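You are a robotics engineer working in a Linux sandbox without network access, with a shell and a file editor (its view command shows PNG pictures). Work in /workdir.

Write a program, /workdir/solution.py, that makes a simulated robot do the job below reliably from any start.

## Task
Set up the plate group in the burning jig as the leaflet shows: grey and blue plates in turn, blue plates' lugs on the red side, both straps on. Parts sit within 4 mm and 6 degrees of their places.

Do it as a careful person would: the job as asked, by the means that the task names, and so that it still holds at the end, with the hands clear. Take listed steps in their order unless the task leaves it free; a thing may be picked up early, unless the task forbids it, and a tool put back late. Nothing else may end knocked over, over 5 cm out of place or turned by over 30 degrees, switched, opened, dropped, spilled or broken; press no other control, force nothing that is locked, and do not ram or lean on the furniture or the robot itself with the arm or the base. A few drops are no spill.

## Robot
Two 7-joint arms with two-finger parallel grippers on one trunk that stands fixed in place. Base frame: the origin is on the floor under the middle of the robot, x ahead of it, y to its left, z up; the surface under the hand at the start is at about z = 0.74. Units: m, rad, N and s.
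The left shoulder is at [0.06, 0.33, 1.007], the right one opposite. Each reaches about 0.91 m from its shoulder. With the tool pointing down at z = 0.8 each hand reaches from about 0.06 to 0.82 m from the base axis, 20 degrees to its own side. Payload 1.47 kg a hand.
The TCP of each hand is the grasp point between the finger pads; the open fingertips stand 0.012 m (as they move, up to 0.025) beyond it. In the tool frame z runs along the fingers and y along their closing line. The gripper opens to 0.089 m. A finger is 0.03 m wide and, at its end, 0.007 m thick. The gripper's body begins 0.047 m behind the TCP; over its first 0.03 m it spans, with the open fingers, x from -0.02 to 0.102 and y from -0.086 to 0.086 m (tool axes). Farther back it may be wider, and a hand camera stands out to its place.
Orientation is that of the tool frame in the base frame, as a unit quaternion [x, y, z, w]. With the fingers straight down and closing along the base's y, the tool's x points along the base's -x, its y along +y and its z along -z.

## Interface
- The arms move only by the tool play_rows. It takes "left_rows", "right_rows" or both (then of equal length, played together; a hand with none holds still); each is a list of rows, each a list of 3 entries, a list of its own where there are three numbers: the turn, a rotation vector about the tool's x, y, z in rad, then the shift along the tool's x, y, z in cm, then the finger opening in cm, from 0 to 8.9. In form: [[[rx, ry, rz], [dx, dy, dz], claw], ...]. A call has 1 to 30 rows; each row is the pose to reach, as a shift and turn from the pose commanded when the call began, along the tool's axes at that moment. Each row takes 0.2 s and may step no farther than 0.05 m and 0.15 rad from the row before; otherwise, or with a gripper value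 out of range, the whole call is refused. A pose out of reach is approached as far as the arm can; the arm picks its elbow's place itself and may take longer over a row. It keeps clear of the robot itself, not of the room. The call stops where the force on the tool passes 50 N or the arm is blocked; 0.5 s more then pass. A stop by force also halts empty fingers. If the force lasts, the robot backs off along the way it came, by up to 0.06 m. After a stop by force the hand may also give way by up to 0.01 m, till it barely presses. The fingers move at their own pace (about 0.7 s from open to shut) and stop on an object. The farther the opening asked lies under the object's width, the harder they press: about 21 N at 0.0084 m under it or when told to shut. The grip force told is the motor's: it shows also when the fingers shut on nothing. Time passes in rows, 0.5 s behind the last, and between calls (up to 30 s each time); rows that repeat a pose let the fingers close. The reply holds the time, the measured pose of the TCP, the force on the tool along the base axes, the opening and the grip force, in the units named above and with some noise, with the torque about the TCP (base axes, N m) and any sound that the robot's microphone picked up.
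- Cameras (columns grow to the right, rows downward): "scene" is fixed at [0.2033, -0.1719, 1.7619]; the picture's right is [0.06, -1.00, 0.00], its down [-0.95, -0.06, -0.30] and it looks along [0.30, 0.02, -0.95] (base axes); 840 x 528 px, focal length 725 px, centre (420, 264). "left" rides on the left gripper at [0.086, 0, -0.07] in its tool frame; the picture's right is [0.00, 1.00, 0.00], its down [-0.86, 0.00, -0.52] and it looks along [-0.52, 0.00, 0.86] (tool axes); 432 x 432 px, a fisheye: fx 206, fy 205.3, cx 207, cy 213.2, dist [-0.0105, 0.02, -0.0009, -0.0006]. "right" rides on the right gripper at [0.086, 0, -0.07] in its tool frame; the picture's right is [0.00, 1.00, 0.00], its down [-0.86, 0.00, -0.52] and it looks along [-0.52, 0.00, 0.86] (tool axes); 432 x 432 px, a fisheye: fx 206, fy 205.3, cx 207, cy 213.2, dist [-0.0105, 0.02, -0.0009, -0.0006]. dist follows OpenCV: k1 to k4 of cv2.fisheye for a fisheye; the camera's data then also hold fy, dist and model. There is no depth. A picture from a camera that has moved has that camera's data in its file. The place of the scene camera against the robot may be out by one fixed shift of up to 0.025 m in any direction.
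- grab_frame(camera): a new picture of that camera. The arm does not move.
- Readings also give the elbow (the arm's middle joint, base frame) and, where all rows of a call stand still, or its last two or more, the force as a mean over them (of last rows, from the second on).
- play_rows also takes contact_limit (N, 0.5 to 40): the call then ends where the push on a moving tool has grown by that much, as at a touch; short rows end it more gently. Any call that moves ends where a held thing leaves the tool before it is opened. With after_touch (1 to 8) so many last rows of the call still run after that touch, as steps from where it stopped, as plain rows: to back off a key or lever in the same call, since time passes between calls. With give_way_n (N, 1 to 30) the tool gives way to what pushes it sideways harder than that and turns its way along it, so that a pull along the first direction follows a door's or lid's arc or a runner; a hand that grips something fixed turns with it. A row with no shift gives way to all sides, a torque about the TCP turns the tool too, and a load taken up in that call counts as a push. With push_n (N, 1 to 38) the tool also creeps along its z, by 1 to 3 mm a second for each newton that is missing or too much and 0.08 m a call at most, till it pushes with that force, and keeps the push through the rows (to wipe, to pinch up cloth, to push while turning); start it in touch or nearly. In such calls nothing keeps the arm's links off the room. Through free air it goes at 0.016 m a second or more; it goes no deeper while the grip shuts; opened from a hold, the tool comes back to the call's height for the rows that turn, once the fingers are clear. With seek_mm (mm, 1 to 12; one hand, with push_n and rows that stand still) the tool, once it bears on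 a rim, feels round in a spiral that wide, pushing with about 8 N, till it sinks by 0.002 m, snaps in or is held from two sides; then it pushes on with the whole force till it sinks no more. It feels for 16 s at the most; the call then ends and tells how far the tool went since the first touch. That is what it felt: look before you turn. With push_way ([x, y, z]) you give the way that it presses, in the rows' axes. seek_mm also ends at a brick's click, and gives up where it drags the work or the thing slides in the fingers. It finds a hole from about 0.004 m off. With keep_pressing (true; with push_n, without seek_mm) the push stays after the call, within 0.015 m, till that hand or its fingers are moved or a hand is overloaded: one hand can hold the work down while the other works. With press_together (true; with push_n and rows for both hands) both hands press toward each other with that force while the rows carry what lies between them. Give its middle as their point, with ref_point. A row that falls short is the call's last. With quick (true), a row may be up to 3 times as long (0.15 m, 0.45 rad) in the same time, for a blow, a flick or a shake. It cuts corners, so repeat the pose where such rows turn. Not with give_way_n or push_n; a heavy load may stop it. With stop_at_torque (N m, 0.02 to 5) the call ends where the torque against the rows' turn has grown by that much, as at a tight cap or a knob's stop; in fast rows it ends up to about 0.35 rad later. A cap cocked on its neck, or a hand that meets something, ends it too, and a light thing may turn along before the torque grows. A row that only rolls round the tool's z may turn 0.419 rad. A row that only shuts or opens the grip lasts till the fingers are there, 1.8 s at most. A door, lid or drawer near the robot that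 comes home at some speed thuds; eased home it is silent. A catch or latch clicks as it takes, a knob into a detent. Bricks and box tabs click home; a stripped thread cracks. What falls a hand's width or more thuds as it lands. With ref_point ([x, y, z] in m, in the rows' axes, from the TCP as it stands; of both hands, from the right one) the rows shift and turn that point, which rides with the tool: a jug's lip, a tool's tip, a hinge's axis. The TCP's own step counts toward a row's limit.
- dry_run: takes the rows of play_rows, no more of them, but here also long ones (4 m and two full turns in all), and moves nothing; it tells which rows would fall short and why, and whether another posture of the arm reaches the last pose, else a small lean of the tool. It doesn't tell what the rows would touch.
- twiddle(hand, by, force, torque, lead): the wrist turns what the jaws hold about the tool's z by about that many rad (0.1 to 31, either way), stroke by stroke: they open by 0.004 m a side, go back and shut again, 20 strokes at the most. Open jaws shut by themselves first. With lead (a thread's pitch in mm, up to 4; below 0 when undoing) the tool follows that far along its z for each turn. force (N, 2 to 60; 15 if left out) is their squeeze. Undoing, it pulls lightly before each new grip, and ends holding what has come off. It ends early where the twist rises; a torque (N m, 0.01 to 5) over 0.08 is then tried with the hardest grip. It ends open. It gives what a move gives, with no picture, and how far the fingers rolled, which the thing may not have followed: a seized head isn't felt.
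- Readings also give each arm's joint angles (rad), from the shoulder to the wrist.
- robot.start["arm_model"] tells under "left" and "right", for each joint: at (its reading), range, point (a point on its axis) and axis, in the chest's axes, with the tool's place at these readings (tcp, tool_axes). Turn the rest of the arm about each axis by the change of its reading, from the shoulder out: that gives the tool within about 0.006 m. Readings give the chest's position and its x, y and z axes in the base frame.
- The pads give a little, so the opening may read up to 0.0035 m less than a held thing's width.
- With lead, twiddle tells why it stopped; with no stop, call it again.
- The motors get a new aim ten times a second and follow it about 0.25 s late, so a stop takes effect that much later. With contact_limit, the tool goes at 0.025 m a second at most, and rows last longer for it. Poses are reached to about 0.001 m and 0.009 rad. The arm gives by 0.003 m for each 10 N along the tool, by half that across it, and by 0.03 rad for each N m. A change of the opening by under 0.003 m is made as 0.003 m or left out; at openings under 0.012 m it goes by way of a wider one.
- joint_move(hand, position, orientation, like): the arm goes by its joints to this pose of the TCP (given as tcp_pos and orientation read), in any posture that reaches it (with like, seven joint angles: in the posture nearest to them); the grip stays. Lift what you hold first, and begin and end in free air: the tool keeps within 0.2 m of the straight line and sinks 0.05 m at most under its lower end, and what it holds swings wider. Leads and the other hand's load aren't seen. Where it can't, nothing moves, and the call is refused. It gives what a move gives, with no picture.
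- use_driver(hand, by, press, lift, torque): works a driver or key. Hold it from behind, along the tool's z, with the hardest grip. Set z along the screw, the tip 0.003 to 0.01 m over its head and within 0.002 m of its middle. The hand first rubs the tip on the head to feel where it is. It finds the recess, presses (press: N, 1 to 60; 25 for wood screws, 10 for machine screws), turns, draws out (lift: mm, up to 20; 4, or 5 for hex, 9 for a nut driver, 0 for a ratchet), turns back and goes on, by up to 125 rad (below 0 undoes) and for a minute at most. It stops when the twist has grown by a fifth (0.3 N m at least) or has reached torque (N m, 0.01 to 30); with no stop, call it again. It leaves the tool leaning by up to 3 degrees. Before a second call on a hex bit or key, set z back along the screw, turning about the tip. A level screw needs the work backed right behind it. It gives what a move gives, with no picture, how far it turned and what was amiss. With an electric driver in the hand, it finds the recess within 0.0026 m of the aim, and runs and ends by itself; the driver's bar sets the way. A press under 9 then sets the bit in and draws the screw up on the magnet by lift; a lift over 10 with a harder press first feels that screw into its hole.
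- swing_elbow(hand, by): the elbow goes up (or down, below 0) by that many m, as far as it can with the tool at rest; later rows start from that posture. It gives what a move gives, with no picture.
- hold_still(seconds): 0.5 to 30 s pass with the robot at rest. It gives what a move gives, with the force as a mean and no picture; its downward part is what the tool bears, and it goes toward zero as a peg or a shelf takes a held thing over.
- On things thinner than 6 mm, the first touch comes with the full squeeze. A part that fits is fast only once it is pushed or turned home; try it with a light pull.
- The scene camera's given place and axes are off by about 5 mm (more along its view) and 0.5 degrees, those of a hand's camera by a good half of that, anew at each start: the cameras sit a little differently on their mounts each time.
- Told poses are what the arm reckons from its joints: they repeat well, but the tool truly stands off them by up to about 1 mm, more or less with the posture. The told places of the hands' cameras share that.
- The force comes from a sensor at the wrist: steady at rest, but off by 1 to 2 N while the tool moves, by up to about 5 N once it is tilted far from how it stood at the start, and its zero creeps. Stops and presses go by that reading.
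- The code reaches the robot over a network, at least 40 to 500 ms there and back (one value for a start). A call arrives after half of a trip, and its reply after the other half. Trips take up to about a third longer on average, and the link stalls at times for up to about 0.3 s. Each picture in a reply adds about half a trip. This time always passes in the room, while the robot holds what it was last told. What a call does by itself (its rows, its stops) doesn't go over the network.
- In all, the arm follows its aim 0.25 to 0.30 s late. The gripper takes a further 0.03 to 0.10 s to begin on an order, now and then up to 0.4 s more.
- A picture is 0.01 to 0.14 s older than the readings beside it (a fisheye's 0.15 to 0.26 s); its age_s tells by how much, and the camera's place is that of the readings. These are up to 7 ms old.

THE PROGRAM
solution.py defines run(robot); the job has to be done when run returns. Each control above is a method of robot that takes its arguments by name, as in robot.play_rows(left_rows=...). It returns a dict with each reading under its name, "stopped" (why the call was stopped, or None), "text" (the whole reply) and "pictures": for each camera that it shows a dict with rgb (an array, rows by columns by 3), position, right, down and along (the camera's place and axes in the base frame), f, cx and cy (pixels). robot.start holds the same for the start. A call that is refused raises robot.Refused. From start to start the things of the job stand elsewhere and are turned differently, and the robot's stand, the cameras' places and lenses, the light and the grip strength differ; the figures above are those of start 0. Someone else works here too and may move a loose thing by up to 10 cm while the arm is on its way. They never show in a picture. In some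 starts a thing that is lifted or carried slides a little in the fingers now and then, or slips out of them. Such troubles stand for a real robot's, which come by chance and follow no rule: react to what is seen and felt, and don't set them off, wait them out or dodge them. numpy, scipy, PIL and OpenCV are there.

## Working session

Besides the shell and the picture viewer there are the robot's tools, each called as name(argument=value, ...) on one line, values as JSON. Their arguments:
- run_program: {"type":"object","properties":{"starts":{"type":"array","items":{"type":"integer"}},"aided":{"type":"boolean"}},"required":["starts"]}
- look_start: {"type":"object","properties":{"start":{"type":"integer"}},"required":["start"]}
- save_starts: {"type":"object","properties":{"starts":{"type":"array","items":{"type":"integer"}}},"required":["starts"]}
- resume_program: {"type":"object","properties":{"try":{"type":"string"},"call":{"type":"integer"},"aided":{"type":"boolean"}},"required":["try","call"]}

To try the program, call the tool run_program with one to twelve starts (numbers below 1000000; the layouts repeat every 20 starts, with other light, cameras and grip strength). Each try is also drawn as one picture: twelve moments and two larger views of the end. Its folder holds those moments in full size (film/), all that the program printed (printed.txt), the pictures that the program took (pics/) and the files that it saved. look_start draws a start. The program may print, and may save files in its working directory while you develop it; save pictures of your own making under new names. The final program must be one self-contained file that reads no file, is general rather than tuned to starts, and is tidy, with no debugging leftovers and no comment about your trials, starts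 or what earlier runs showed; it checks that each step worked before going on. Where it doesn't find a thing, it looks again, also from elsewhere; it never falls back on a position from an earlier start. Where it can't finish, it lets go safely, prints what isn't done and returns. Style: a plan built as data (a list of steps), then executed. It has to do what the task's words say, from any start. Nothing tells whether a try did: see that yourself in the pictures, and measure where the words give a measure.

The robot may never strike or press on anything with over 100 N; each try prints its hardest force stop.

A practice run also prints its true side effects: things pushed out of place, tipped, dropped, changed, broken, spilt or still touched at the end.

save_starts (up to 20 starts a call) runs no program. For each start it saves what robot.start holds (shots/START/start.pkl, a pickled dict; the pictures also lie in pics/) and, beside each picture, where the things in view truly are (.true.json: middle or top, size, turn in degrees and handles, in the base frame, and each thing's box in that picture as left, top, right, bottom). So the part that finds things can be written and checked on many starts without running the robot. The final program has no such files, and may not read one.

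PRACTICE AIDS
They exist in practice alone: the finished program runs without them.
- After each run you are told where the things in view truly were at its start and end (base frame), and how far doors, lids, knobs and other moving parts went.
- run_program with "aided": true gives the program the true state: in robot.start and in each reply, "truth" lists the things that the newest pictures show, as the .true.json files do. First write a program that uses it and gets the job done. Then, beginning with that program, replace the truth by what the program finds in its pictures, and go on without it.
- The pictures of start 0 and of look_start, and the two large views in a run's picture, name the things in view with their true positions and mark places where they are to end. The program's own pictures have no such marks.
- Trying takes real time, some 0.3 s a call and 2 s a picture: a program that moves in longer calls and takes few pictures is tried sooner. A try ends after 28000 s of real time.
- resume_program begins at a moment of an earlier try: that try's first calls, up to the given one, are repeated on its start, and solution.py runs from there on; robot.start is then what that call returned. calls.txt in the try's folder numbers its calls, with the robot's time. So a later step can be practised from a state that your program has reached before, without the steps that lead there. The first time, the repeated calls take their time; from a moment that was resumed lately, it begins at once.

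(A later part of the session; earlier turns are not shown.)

```bash
cd /workdir && wc -l src/*.py && cat src/40_arm.py
```

```text
  157 src/10_geometry.py
  165 src/20_shapes.py
  282 src/30_vision.py
  237 src/40_arm.py
  157 src/50_parts.py
  518 src/60_job.py
 1516 total
# ---------------------------------------------------------------- moving

OPEN = 0.089
UPPER_ARM, FOREARM, WRIST_BACK = 0.298, 0.351, 0.247
ELBOW_BULK = 0.055  # the radius of the elbow's housing, and half the distance between its two ends
ELBOW_ROOM = 0.025
MOST_ROLL = 2.62
ROWS_PER_CALL = 30


def tool_pose(position, yaw, lean=(0, 0, 0)):
    """Fingers down with the camera standing off toward yaw, then leant by a rotation vector."""
    return twist(np.r_[position, lean]) @ turn(Z, yaw) @ turn(X, np.pi)


def yaw_and_lean(pose):
    lean = unit(np.cross(-Z, pose[:3, 2])) * lean_of(pose)
    return heading(Rotation.from_rotvec(-lean).apply(pose[:3, 0])), lean


class Chain:
    """An arm's joints. Like the robot, it follows a path by the least turn of them."""

    def __init__(self, start, side):
        model, chest = start["arm_model"][side], np.array(start["chest axes"])
        self.angles, self.axes = np.array(model["at"]), model["axis"] @ chest
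        self.points = [*model["point"], model["tcp"]] @ chest + start["chest position"]

    def joints(self, angles):
        """A point on each joint's axis and the TCP; the axes."""
        points, axes = self.points.copy(), self.axes.copy()
        rotations = Rotation.from_rotvec(self.axes * (angles - self.angles)[:, None]).as_matrix()
        for joint in reversed(range(7)):
            points[joint:] = (points[joint:] - self.points[joint]) @ rotations[joint].T + self.points[joint]
            axes[joint:] = axes[joint:] @ rotations[joint].T
        return points, axes

    def elbows(self, angles, poses):
        """For each of the poses, beginning with that of the angles, the two ends and the back of the elbow."""
        for before, after in zip([poses[0], *poses], poses):
            step = np.r_[(after - before)[:3, 3], untwist(after @ inv(before))[3:]]
            change = np.zeros(7)
            for _ in range(2):
                points, axes = self.joints(angles + change / 2)
                change = np.linalg.pinv(np.c_[np.cross(axes, points[7] - points[:7]), axes].T, 0.01) @ step
            angles = angles + change
            points, axes = self.joints(angles)
            yield points[[3, 3, 2]] + ELBOW_BULK * np.array([axes[3], -axes[3], -axes[2]])


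class Arm:
    """One arm with its gripper and camera. It moves clear of the fence and the other known bodies."""

    def __init__(self, robot, side, bodies, fence):
        self.robot, self.side, self.bodies, self.fence = robot, side, bodies, fence
        self.sign = 1 if side == "left" else -1
        self.chain = Chain(robot.start, side)
        self.shoulder = self.chain.points[1]
        self._read(robot.start)
        self.opening, self.shut_to = self.gap, None
        self.told_mount = self.mount = inv(self.pose) @ camera_pose(robot.start["pictures"][side])
        self.load, self.in_hand = None, None

    def _read(self, reply):
        rotation = Rotation.from_quat(reply[self.side + "_orientation"])
        self.pose = twist(np.r_[reply[self.side + "_tcp_pos"], rotation.as_rotvec()])
        self.gap = reply[self.side + "_finger_gap"]
        self.force = np.array(reply[self.side + "_contact_force"])
        self.elbow = reply[self.side + "_elbow"] - self.shoulder
        self.angles = np.array(reply[self.side + "_joint angles"])
        self.roll = self.sign * self.angles[6]

    def obstacles(self, *ignored):
        return [body for body in self.bodies if body.pose is not None and body not in (self.load, *ignored)]

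    def bearing(self, points):
        return heading(points - self.shoulder)

    def _wrist(self, poses):
        return poses[..., :3, 3] - WRIST_BACK * poses[..., :3, 2]

    def _from_fence(self, points):
        return (self.fence.pose[:3, 3] - points) @ self.fence.pose[:3, 0]

    def reaches(self, poses):
        """Whether the wrist is within the arm's length, the raised elbow off the fence and the last joint in range."""
        arm, along = self._wrist(poses) - self.shoulder, poses[..., :3, 2]
        outward = unit(arm - along * (arm * along).sum(-1, keepdims=True))
        arm = arm - 0.076 * outward
        length, ahead = norm(arm, axis=-1), unit(arm * (X + Y))
        bend = np.arccos(np.clip((UPPER_ARM ** 2 + length ** 2 - FOREARM ** 2) / (2 * UPPER_ARM * length), -1, 1))
        forward = UPPER_ARM * np.cos(np.arcsin(arm[..., 2] / length) + bend)
        elbow = self.shoulder + (forward[..., None] - 0.02) * ahead + 0.13 * self.sign * np.cross(Z, ahead)
        return ((0.16 < length) & (length < 0.635) & (forward > -0.2) & (np.abs(heading(arm)) < 75 * DEG)
                & (self._from_fence(elbow) > ELBOW_BULK + ELBOW_ROOM)
                & ((poses[..., :3, 0] * outward).sum(-1) > np.cos(MOST_ROLL)))

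    def raise_elbow(self):
        with suppress(self.robot.Refused):
            self._read(self.robot.swing_elbow(hand=self.side, by=0.3))

    def keep_elbow_up(self):
        """The elbow creeps sideways from move to move."""
        if abs(self.elbow @ unit(np.cross(Z, self._wrist(self.pose) - self.shoulder))) > 0.1:
            self.raise_elbow()

    def _rows_off_fence(self, poses):
        """How many of the poses the arm can run through before its elbow comes near the fence."""
        gaps = self._from_fence(np.array(list(self.chain.elbows(self.angles, [self.pose, *poses])))).min(1) - ELBOW_BULK
        _GAP[0] = min(_GAP[0], (round(gaps[0], 3), _N[0]))  #DEV
        return np.argmax(np.r_[gaps[1:] < min(ELBOW_ROOM, gaps[0] - 3 * MM), True])

    def room(self, poses, opening=None, ignored=()):
        """For each pose, the distance of the hand and its load from the table and the bodies."""
        boxes, others = hand_boxes(self.gap if opening is None else opening), self.obstacles(*ignored)
        gaps = [lowest(poses, boxes), clearance(poses, boxes, others)]
        if self.load and self.load not in ignored:
            carried, boxes = poses @ self.in_hand, self.load.shape.boxes
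            gaps += [lowest(carried, boxes), clearance(carried, boxes, others)]
        return np.min(gaps, 0)

    def path(self, waypoints, step):
        """Poses a row apart through the waypoints, turning the way that the last joint allows."""
        def state(pose, roll):
            yaw, lean = yaw_and_lean(pose)
            middle = self.bearing(self._wrist(pose)) + roll
            return np.r_[pose[:3, 3], middle + wrap(yaw - middle), lean]

        states = [state(self.pose, self.roll)]
        for waypoint in waypoints:
            first, last = states[-1], state(waypoint, 0)
            count = max(norm((last - first)[:3]) / step, (abs(last[3] - first[3]) + norm((last - first)[4:])) / 0.14)
            states += list(np.linspace(first, last, int(count) + 2)[1:])
        return np.array([tool_pose(values[:3], values[3], values[4:]) for values in states[1:]])

    def _rows(self, poses):
        rows, rotation = [], np.zeros(3)
        claw = self.opening if self.shut_to is None else self.shut_to
        for pose in poses:
            travel, short = np.split(untwist(inv(self.pose) @ pose), 2)
            rotation = min(short, short - 2 * np.pi * unit(short), key=lambda vector: norm(vector - rotation))
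            rows.append([rotation.tolist(), (100 * travel).tolist(), min(100 * claw, 8.9)])
        return rows

    def can_follow(self, poses):
        rows = self._rows(poses[::-1][::len(poses) // ROWS_PER_CALL + 1][::-1])
        return "fall short" not in self.robot.dry_run(**{self.side + "_rows": rows})["text"]

    def play(self, poses, **options):
        """Run through the poses, with halts to raise the elbow where need be; False where the robot stopped short."""
        while len(poses):
            part = poses[:ROWS_PER_CALL]
            if self._rows_off_fence(part) < len(part):
                self.raise_elbow()
                part = part[:self._rows_off_fence(part)]
                print("   elbow halt", len(part), len(poses))  #DEV
            if not len(part):
                return False
            poses = poses[len(part):]
            reply = self.robot.play_rows(**{self.side + "_rows": self._rows(part)}, **options)
            self._read(reply)
            if self.load:
                load = self.load
                load.pose = self.pose @ self.in_hand
                if self.gap < 1.5 * MM or "left the tool" in (reply["stopped"] or ""):
                    self.load = None
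                    raise Trouble(f"the {load.name} slipped out of the fingers")
            if reply["stopped"] or norm(self.pose[:3, 3] - part[-1][:3, 3]) > 8 * MM:
                return False
        return True

    def move(self, *waypoints, step=0.035):
        """Go straight through the waypoints and come to rest."""
        if not self.play(self.path([*waypoints, waypoints[-1]], step)):
            raise Trouble(f"the {self.side} hand was stopped on its way")

    def feel(self, *waypoints, limit, step=4 * MM):
        """Go slowly through the waypoints; True where a touch of that many newtons ended it."""
        return not self.play(self.path(waypoints, step), contact_limit=limit)

    def squeeze(self, to=0.0):
        self.shut_to = to
        self.play(self.pose[None])

    def release(self, back=0.045):
        self.load = None
        self.squeeze(None)
        self.move(self.pose @ shift(z=-back), step=0.015)

    def route(self, goal, via):
        """The lowest of some simple routes to the goal that keeps clear of everything, or None."""
        ends = np.array([self.pose, goal])
        opening = self.gap if self.load else max(self.gap, self.opening)
        margin = min(15 * MM, self.room(ends, opening).min() - MM)
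        routes = [[*via, goal]]
        for rise, back in itertools.product(np.arange(0, 0.3, 0.03), (0, 0.1)):
            over = [placed(end, z=ends[:, 2, 3].max() + rise) for end in ends]
            detour = [shift(x=-back) @ pose for pose in over] if back else []
            routes.append([over[0], *detour, over[1], goal])
        clear = (route for route in routes if self.room(self.path(route, 0.01), opening).min() >= margin)
        return next((route for route in itertools.islice(clear, 3) if self.can_follow(self.path(route, 0.05))), None)

    def try_go(self, goal, via=()):
        self.keep_elbow_up()
        route = self.route(goal, via)
        if route:
            self.move(*route)
        return bool(route)

    def go(self, goal, via=()):
        if not self.try_go(goal, via):
            raise Trouble(f"the {self.side} hand has no clear way")

    def look(self):
        picture = self.robot.grab_frame(camera=self.side)["pictures"][self.side]
        tool = placed(camera_pose(picture) @ inv(self.told_mount), *self.pose[:3, 3])
        return View(picture, tool, self.mount, self.gap)

    def viewpoints(self, point, distance, roll, leans):
        """Reachable, clear poses with the camera aimed at the point, the most upright first."""
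        bearing = self.bearing(point)
        aim = self.mount[:3, :3] @ unit(np.array([0, -0.1, 1]))
        outward = np.array([np.sin(bearing), -np.cos(bearing), 0])
        poses = np.array([tool_pose(point, bearing + roll * DEG, outward * lean * DEG)
                          @ shift(*(-self.mount[:3, 3] - aim * (distance + more)))
                          for more in (0, 0.04, 0.08, 0.14) for lean in leans])
        return poses[self.reaches(poses) & (self.room(poses, OPEN) > 0.025)]

    def look_round(self, point, distance, rolls, leans=(0, 12, -12, 24, -24, 36, -36, 48)):
        """Pictures of the point with the wrist at each of the rolls (degrees) that can be had."""
        self.opening = OPEN
        if abs(rolls[-1] * DEG - self.roll) < abs(rolls[0] * DEG - self.roll):
            rolls = rolls[::-1]
        return [self.look() for roll in rolls
                if any(self.try_go(pose) for pose in self.viewpoints(point, distance, roll, leans)[:3])]
```

```bash
cd /workdir && cat src/10_geometry.py src/20_shapes.py
```

```text
"""Set up a battery plate group in the burning jig.

Every thing on the bench is a model made of boxes. The hand cameras find the models' poses by
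colour and edges, and the same boxes serve to plan grips and paths. Each part goes through one
loop: look for it, take it, measure it in the hand, set it in, look again.
"""
import itertools
from collections import defaultdict
from contextlib import suppress
from dataclasses import dataclass
from functools import lru_cache

import cv2
import numpy as np
from numpy.linalg import inv, norm
from scipy.spatial.transform import Rotation

MM = 1e-3
DEG = np.pi / 180
TABLE = 0.74
BENCH = np.array([[0.22, -0.72], [0.85, 0.45]])  # the stretch of table that is searched
X, Y, Z = np.eye(3)


class Trouble(Exception):
    """An action did not have the result that it was meant to have."""


# ---------------------------------------------------------------- poses and boxes

def twist(vectors):
    """The 4 x 4 poses for vectors of shift (3) and rotation (3)."""
    vectors = np.asarray(vectors, float)
    flat = vectors.reshape(-1, 6)
    poses = np.tile(np.eye(4), (len(flat), 1, 1))
    poses[:, :3, 3] = flat[:, :3]
    poses[:, :3, :3] = Rotation.from_rotvec(flat[:, 3:]).as_matrix()
    return poses.reshape(vectors.shape[:-1] + (4, 4))


def untwist(pose):
    return np.r_[pose[:3, 3], Rotation.from_matrix(pose[:3, :3]).as_rotvec()]


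def shift(x=0.0, y=0.0, z=0.0):
    pose = np.eye(4)
    pose[:3, 3] = x, y, z
    return pose


def turn(axis, angle):
    return twist(np.r_[0, 0, 0, np.multiply(axis, angle)])


def about(pivot, motion):
    """The motion, taken along and about the axes of the pivot's pose."""
    return pivot @ motion @ inv(pivot)


def placed(pose, x=None, y=None, z=None):
    """The pose with the given coordinates of its position replaced."""
    result = pose.copy()
    result[:3, 3] = [old if new is None else new for old, new in zip(pose[:3, 3], (x, y, z))]
    return result


def apply(pose, points):
    return np.asarray(points) @ pose[:3, :3].T + pose[:3, 3]


def unit(vectors):
    return vectors / np.maximum(norm(vectors, axis=-1, keepdims=True), 1e-12)


def wrap(angle):
    return (angle + np.pi) % (2 * np.pi) - np.pi


def heading(vector):
    return np.arctan2(vector[..., 1], vector[..., 0])


def tilt(poses):
    """The angle between the z axis and the vertical."""
    return np.arccos(np.clip(poses[..., 2, 2], -1, 1))


def lean_of(tools):
    """The angle between the fingers and straight down."""
    return np.pi - tilt(tools)


def spread(x=0, y=0, z=0, rx=0, ry=0, rz=0):
    """How far a pose may be out, given in mm and degrees along the thing's own axes."""
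    return np.r_[np.multiply([x, y, z], MM), np.multiply([rx, ry, rz], DEG)]


def ray_entry(eye, ways, boxes):
    """For each ray and box, the multiple of the ray's way at which it enters; inf for a miss."""
    near, far = -np.inf, np.inf
    for axis in range(3):
        scale = 1 / np.where(np.abs(ways[:, axis]) < 1e-9, 1e-9, ways[:, axis])[:, None]
        low, high = (scale * (boxes[:, side, axis] - eye[axis]) for side in (0, 1))
        near = np.maximum(near, np.minimum(low, high))
        far = np.minimum(far, np.maximum(low, high))
    return np.where((near < far) & (near > 0), near, np.inf)


def box_gaps(poses, moving, fixed):
    """For each pose of the moving boxes, a lower bound of their distance from the fixed ones."""
    rotations = poses[:, :3, :3]
    own = rotations.transpose(0, 2, 1)
    crossed = np.cross(own[:, :, None], np.eye(3)).reshape(-1, 9, 3)
    crossed[norm(crossed, axis=2) < 1e-3] = X
    axes = np.concatenate([np.broadcast_to(np.eye(3), own.shape), own, unit(crossed)], 1)
    axes = axes.transpose(0, 2, 1)
    middles = (moving.mean(1) @ own + poses[:, None, :3, 3]) @ axes
    apart = np.abs(middles[:, :, None] - (fixed.mean(1) @ axes)[:, None])
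    apart -= (np.ptp(moving, axis=1) / 2 @ np.abs(own @ axes))[:, :, None]
    apart -= (np.ptp(fixed, axis=1) / 2 @ np.abs(axes))[:, None]
    return apart.max(3).min((1, 2))


def corners(boxes):
    picks = np.array(list(itertools.product((0, 1), repeat=3)))
    return boxes[:, picks, np.arange(3)].reshape(-1, 3)


def lowest(poses, boxes):
    """The height of the boxes' lowest corner over the table."""
    return (poses[..., 2, :3] @ corners(boxes).T).min(-1) + poses[..., 2, 3] - TABLE


def clearance(poses, boxes, bodies):
    """For each pose of the boxes, their distance from the nearest of the bodies, up to 5 cm."""
    gaps = np.full(len(poses), 0.05)
    for body in bodies:
        local = inv(body.pose) @ poses
        near = box_gaps(local, hull(boxes), hull(body.shape.boxes)) < gaps
        if near.any():
            gaps[near] = np.minimum(gaps[near], box_gaps(local[near], boxes, body.shape.boxes))
    return gaps


def hull(boxes):
    return np.array([[boxes[:, 0].min(0), boxes[:, 1].max(0)]])


def boxes_mm(rows):
    """Boxes as (low corner, high corner) from rows of x0, x1, y0, y1, z0, z1 in mm."""
    return np.sort(np.array(rows, float).reshape(-1, 3, 2), 2).transpose(0, 2, 1) * MM


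def grown(boxes, by):
    return boxes + np.array([[-by], [by]])


# ---------------------------------------------------------------- the things

# What a surface may look like beside the table: ranges of ln(R/G), ln(B/G) and ln(brightness),
# each less the table's own value.
LOOKS = {
    "paste": ((-0.26, -0.04), (-0.10, 0.28), (-2.4, 0.70)),
    "blue": ((-0.35, 0.02), (0.24, 1.50), (-1.8, 0.80)),
    "brown": ((-0.10, 0.40), (-0.50, 0.20), (-2.5, 0.40)),
    "lead": ((-0.35, -0.06), (0.10, 0.45), (-1.8, 0.70)),
    "shiny": ((-0.30, -0.03), (-0.02, 0.45), (-2.6, 0.70)),
    "black": ((-0.35, 0.00), (-0.04, 0.45), (-4.0, -0.20)),
    "red": ((0.45, 4.00), (-0.40, 0.90), (-2.4, 0.60)),
    "brass": ((-0.10, 0.30), (-2.00, -0.08), (-3.0, 0.80)),
    "cream": ((-0.26, -0.04), (-0.10, 0.28), (-0.85, 0.90)),
}
MATERIALS = list(LOOKS) + ["any"]
ANY = MATERIALS.index("any")


class Shape:
    """Boxes (material, x0, x1, y0, y1, z0, z1 in mm) with samples on their faces and edges.

    Boxes of "any" material only hide things and stand in the way. The first box is the broad
    one: samples round it count against a pose if they show its own colour. The telling boxes
    set the thing apart from its likes and weigh more; the rounded ones have no edges.
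    """

    def __init__(self, parts, step, telling=(), rounded=()):
        self.materials = np.array([MATERIALS.index(part[0]) for part in parts])
        self.boxes = boxes_mm([part[1:] for part in parts])
        self.middle = self.boxes[0].mean(0)
        spots = [(*spot, False) for spot in self._border_samples(self.boxes[0], self.materials[0], step)]
        edges = []
        for part, box, material in zip(parts, self.boxes, self.materials):
            if material != ANY:
                spots += [(*spot, part in telling) for spot in self._face_samples(box, material, step * (1 if part in telling else 3))]
            if material != ANY and part not in rounded:
                edges += [(*edge, part in telling) for edge in self._edge_samples(box, material, step)]
        self.spots, self.spot_normals, self.spot_materials, areas, self.telling_spots = map(np.array, zip(*spots))
        self.edges, self.edge_ways, *self.edge_normals, telling_edges = map(np.array, zip(*edges))
        weights = areas * np.where(self.telling_spots, 4, 1)
        self.spot_weights, self.edge_weights = weights / weights[weights > 0].sum(), np.where(telling_edges, 3, 1)

    def _material_at(self, point):
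        inside = ((point > self.boxes[:, 0]) & (point < self.boxes[:, 1])).all(1)
        return self.materials[inside.argmax()] if inside.any() else None

    @staticmethod
    def _along(box, axis, step):
        length = box[1, axis] - box[0, axis]
        count = max(1, round(length / step))
        return [np.eye(3)[axis] * length * ((i + 0.5) / count - 0.5) for i in range(count)]

    def _face_samples(self, box, material, step):
        size = box[1] - box[0]
        for axis, sign in itertools.product(range(3), (-1, 1)):
            normal = sign * np.eye(3)[axis]
            grid = [a + b for a in self._along(box, axis - 1, step) for b in self._along(box, axis - 2, step)]
            for offset in grid:
                point = box.mean(0) + normal * size / 2 + offset
                if self._material_at(point + 0.1 * MM * normal) is None:
                    yield point, normal, material, size[axis - 1] * size[axis - 2] / len(grid)

    def _border_samples(self, box, material, step):
        size = box[1] - box[0]
        thin = size.argmin()
        rim = [(box.mean(0) + sign * np.eye(3)[out] * size / 2 + offset, sign * np.eye(3)[out])
               for out, along in ((thin - 1, thin - 2), (thin - 2, thin - 1))
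               for sign in (-1, 1) for offset in self._along(box, along, 4 * step)]
        weight = size[thin - 1] * size[thin - 2] / len(rim)
        for (point, out), normal in itertools.product(rim, (np.eye(3)[thin], -np.eye(3)[thin])):
            yield point + out * (size[thin] + step) / 2, normal, material, -weight
            yield point - out * step / 2 + normal * size / 2, normal, material, weight

    def _edge_samples(self, box, material, step):
        for axis, sign_a, sign_b in itertools.product(range(3), (-1, 1), (-1, 1)):
            a, b = sign_a * np.eye(3)[axis - 1], sign_b * np.eye(3)[axis - 2]
            if box[1, axis] - box[0, axis] < 6 * MM:
                continue
            for offset in self._along(box, axis, step):
                point = box.mean(0) + (a + b) * (box[1] - box[0]) / 2 + offset
                *sides, across = (self._material_at(point + 0.1 * MM * way) for way in (a - b, b - a, a + b))
                flush = across is None and material in sides
                if None in sides and not flush and ANY not in (*sides, across):
                    yield point, np.eye(3)[axis], a, b


@dataclass(eq=False)
class Body:
    name: str
    shape: Shape
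    pose: np.ndarray = None

    @property
    def middle(self):
        return apply(self.pose, self.shape.middle)


def mirrored(material, x0, x1, y0, y1, z0, z1, x_signs=(-1, 1), y_signs=(1,)):
    return [(material, a * x0, a * x1, b * y0, b * y1, z0, z1) for a in x_signs for b in y_signs]


def plate_shape(face):
    """Origin in the middle of the lower edge, x toward the lug, z up."""
    lug = [("shiny", 24, 46, -2.5, 2.5, 111.5, 128), ("shiny", 30, 40, -1.5, 1.5, 128, 136)]
    return Shape(face + lug, 7 * MM, telling=lug)


def row_of(count, pitch):
    return (np.arange(count) - (count - 1) / 2) * pitch


def rack_parts(count):
    """Origin on the table under the middle, x along the slots."""
    end = row_of(count, 36)[-1] + 20
    parts = [("cream", -61.5, 61.5, -end, end, 0, 8)]
    for y in row_of(count, 36):
        parts += [("cream", -56.5, 56.5, y + side * 4, y + side * 8, 8, 31.5) for side in (-1, 1)]
        parts += mirrored("cream", 52, 56.5, y - 4, y + 4, 8, 31.5)
    return parts


def strap_shape(slots, tip):
    """Origin under the middle of the bar, x along the bar, z along the post."""
    end = 9 * slots + 1.5
    post = [("shiny", -7, 7, -7, 7, 9, 33), (tip, -7, 7, -7, 7, 33, 38)]
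    holes = [("brown", x - 3.5, x + 3.5, -7, 7, -0.01, 9.01) for x in row_of(slots, 18)]
    return Shape([("lead", -end, end, -12.5, 12.5, 0, 9), *post, *holes], 4 * MM, telling=post[1:], rounded=post)


# The jig's origin is on the table under its middle; x runs from the red wall to the black one.
JIG = Shape([("lead", -88, 88, -75, 75, 0, 10),
             ("red", -62, -53.7, -50, 50, 10, 81.5), ("black", 53.7, 62, -50, 50, 10, 81.5),
             *mirrored("brass", 39, 51, 39.7, 49.5, 10, 79.6, y_signs=(-1, 1)),
             *mirrored("any", 39, 51, -39.5, 39.5, 10, 79.6), *mirrored("any", 51.2, 53.7, -50, 50, 10, 79.6)], 8 * MM)
GREY_PLATE = plate_shape([("paste", -49.8, 49.8, -2.5, 2.5, 0, 111.5)])
BLUE_PLATE = plate_shape([("blue", -49.7, 49.7, -2.5, 2.5, 0, 107), ("brown", -48, 48, -2, 2, 107, 111.5)])
BLACK_STRAP = strap_shape(5, "black")
RED_STRAP = strap_shape(4, "red")
# The leaflet is a sloping board; its origin is the middle of the lower edge, and x runs up the slope.
LEAFLET = Shape([("cream", 0, 327, -210, 210, -2, 2),
                 *[("any", 0.73 * depth, 327 - 1.37 * depth, -205, 205, -depth, -3) for depth in (30, 70, 110)]], 20 * MM)
LEAFLET_SLOPE = 54 * DEG
# The fence stands aslant beside the right arm; its x points out of the cell.
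FENCE = Shape([("black", 0, 5, -1500, 1500, -740, -600), ("any", 0, 100, -1500, 1500, -600, 1300)], 500 * MM)
FENCE_FROM_JIG = turn(Z, -129.3 * DEG) @ shift(0.716)
NEAREST_FENCE = shift(z=TABLE) @ turn(Z, -129.3 * DEG) @ shift(0.465)  # till the jig is found
OFF_TABLE = Shape([("black", -900, -345, -900, 900, -30, -20), ("any", -900, -345, -900, 900, -20, -1)], 200 * MM)  # round the jig


def fingertip(opening):
    """How far the fingertips stand beyond the TCP."""
    return np.interp(opening, [0, 0.025, 0.05, 0.07, 0.089], [0.0245, 0.025, 0.023, 0.019, 0.012])


def hand_boxes(opening):
    """The hand in its tool frame: two pads, the rest of the fingers, body, wrist and camera."""
    half, tip = opening / 2 / MM, fingertip(opening) / MM
    fingers = [(-15, 15, half, half + 7, tip - 45, tip), (-10, 10, half, half + 13, tip - 45, tip - 7),
               (-18, 18, half, 54 + 0.72 * half, -50, tip - 36)]
    rows = [(x0, x1, side * y0, side * y1, z0, z1) for x0, x1, y0, y1, z0, z1 in fingers for side in (-1, 1)]
    return boxes_mm(rows + [(-36, 36, -55, 55, -150, -47), (-62, -35, -30, 30, -125, -68),
                            (-48, 48, -48, 48, -300, -150), (30, 115, -25, 25, -110, -50)])
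```

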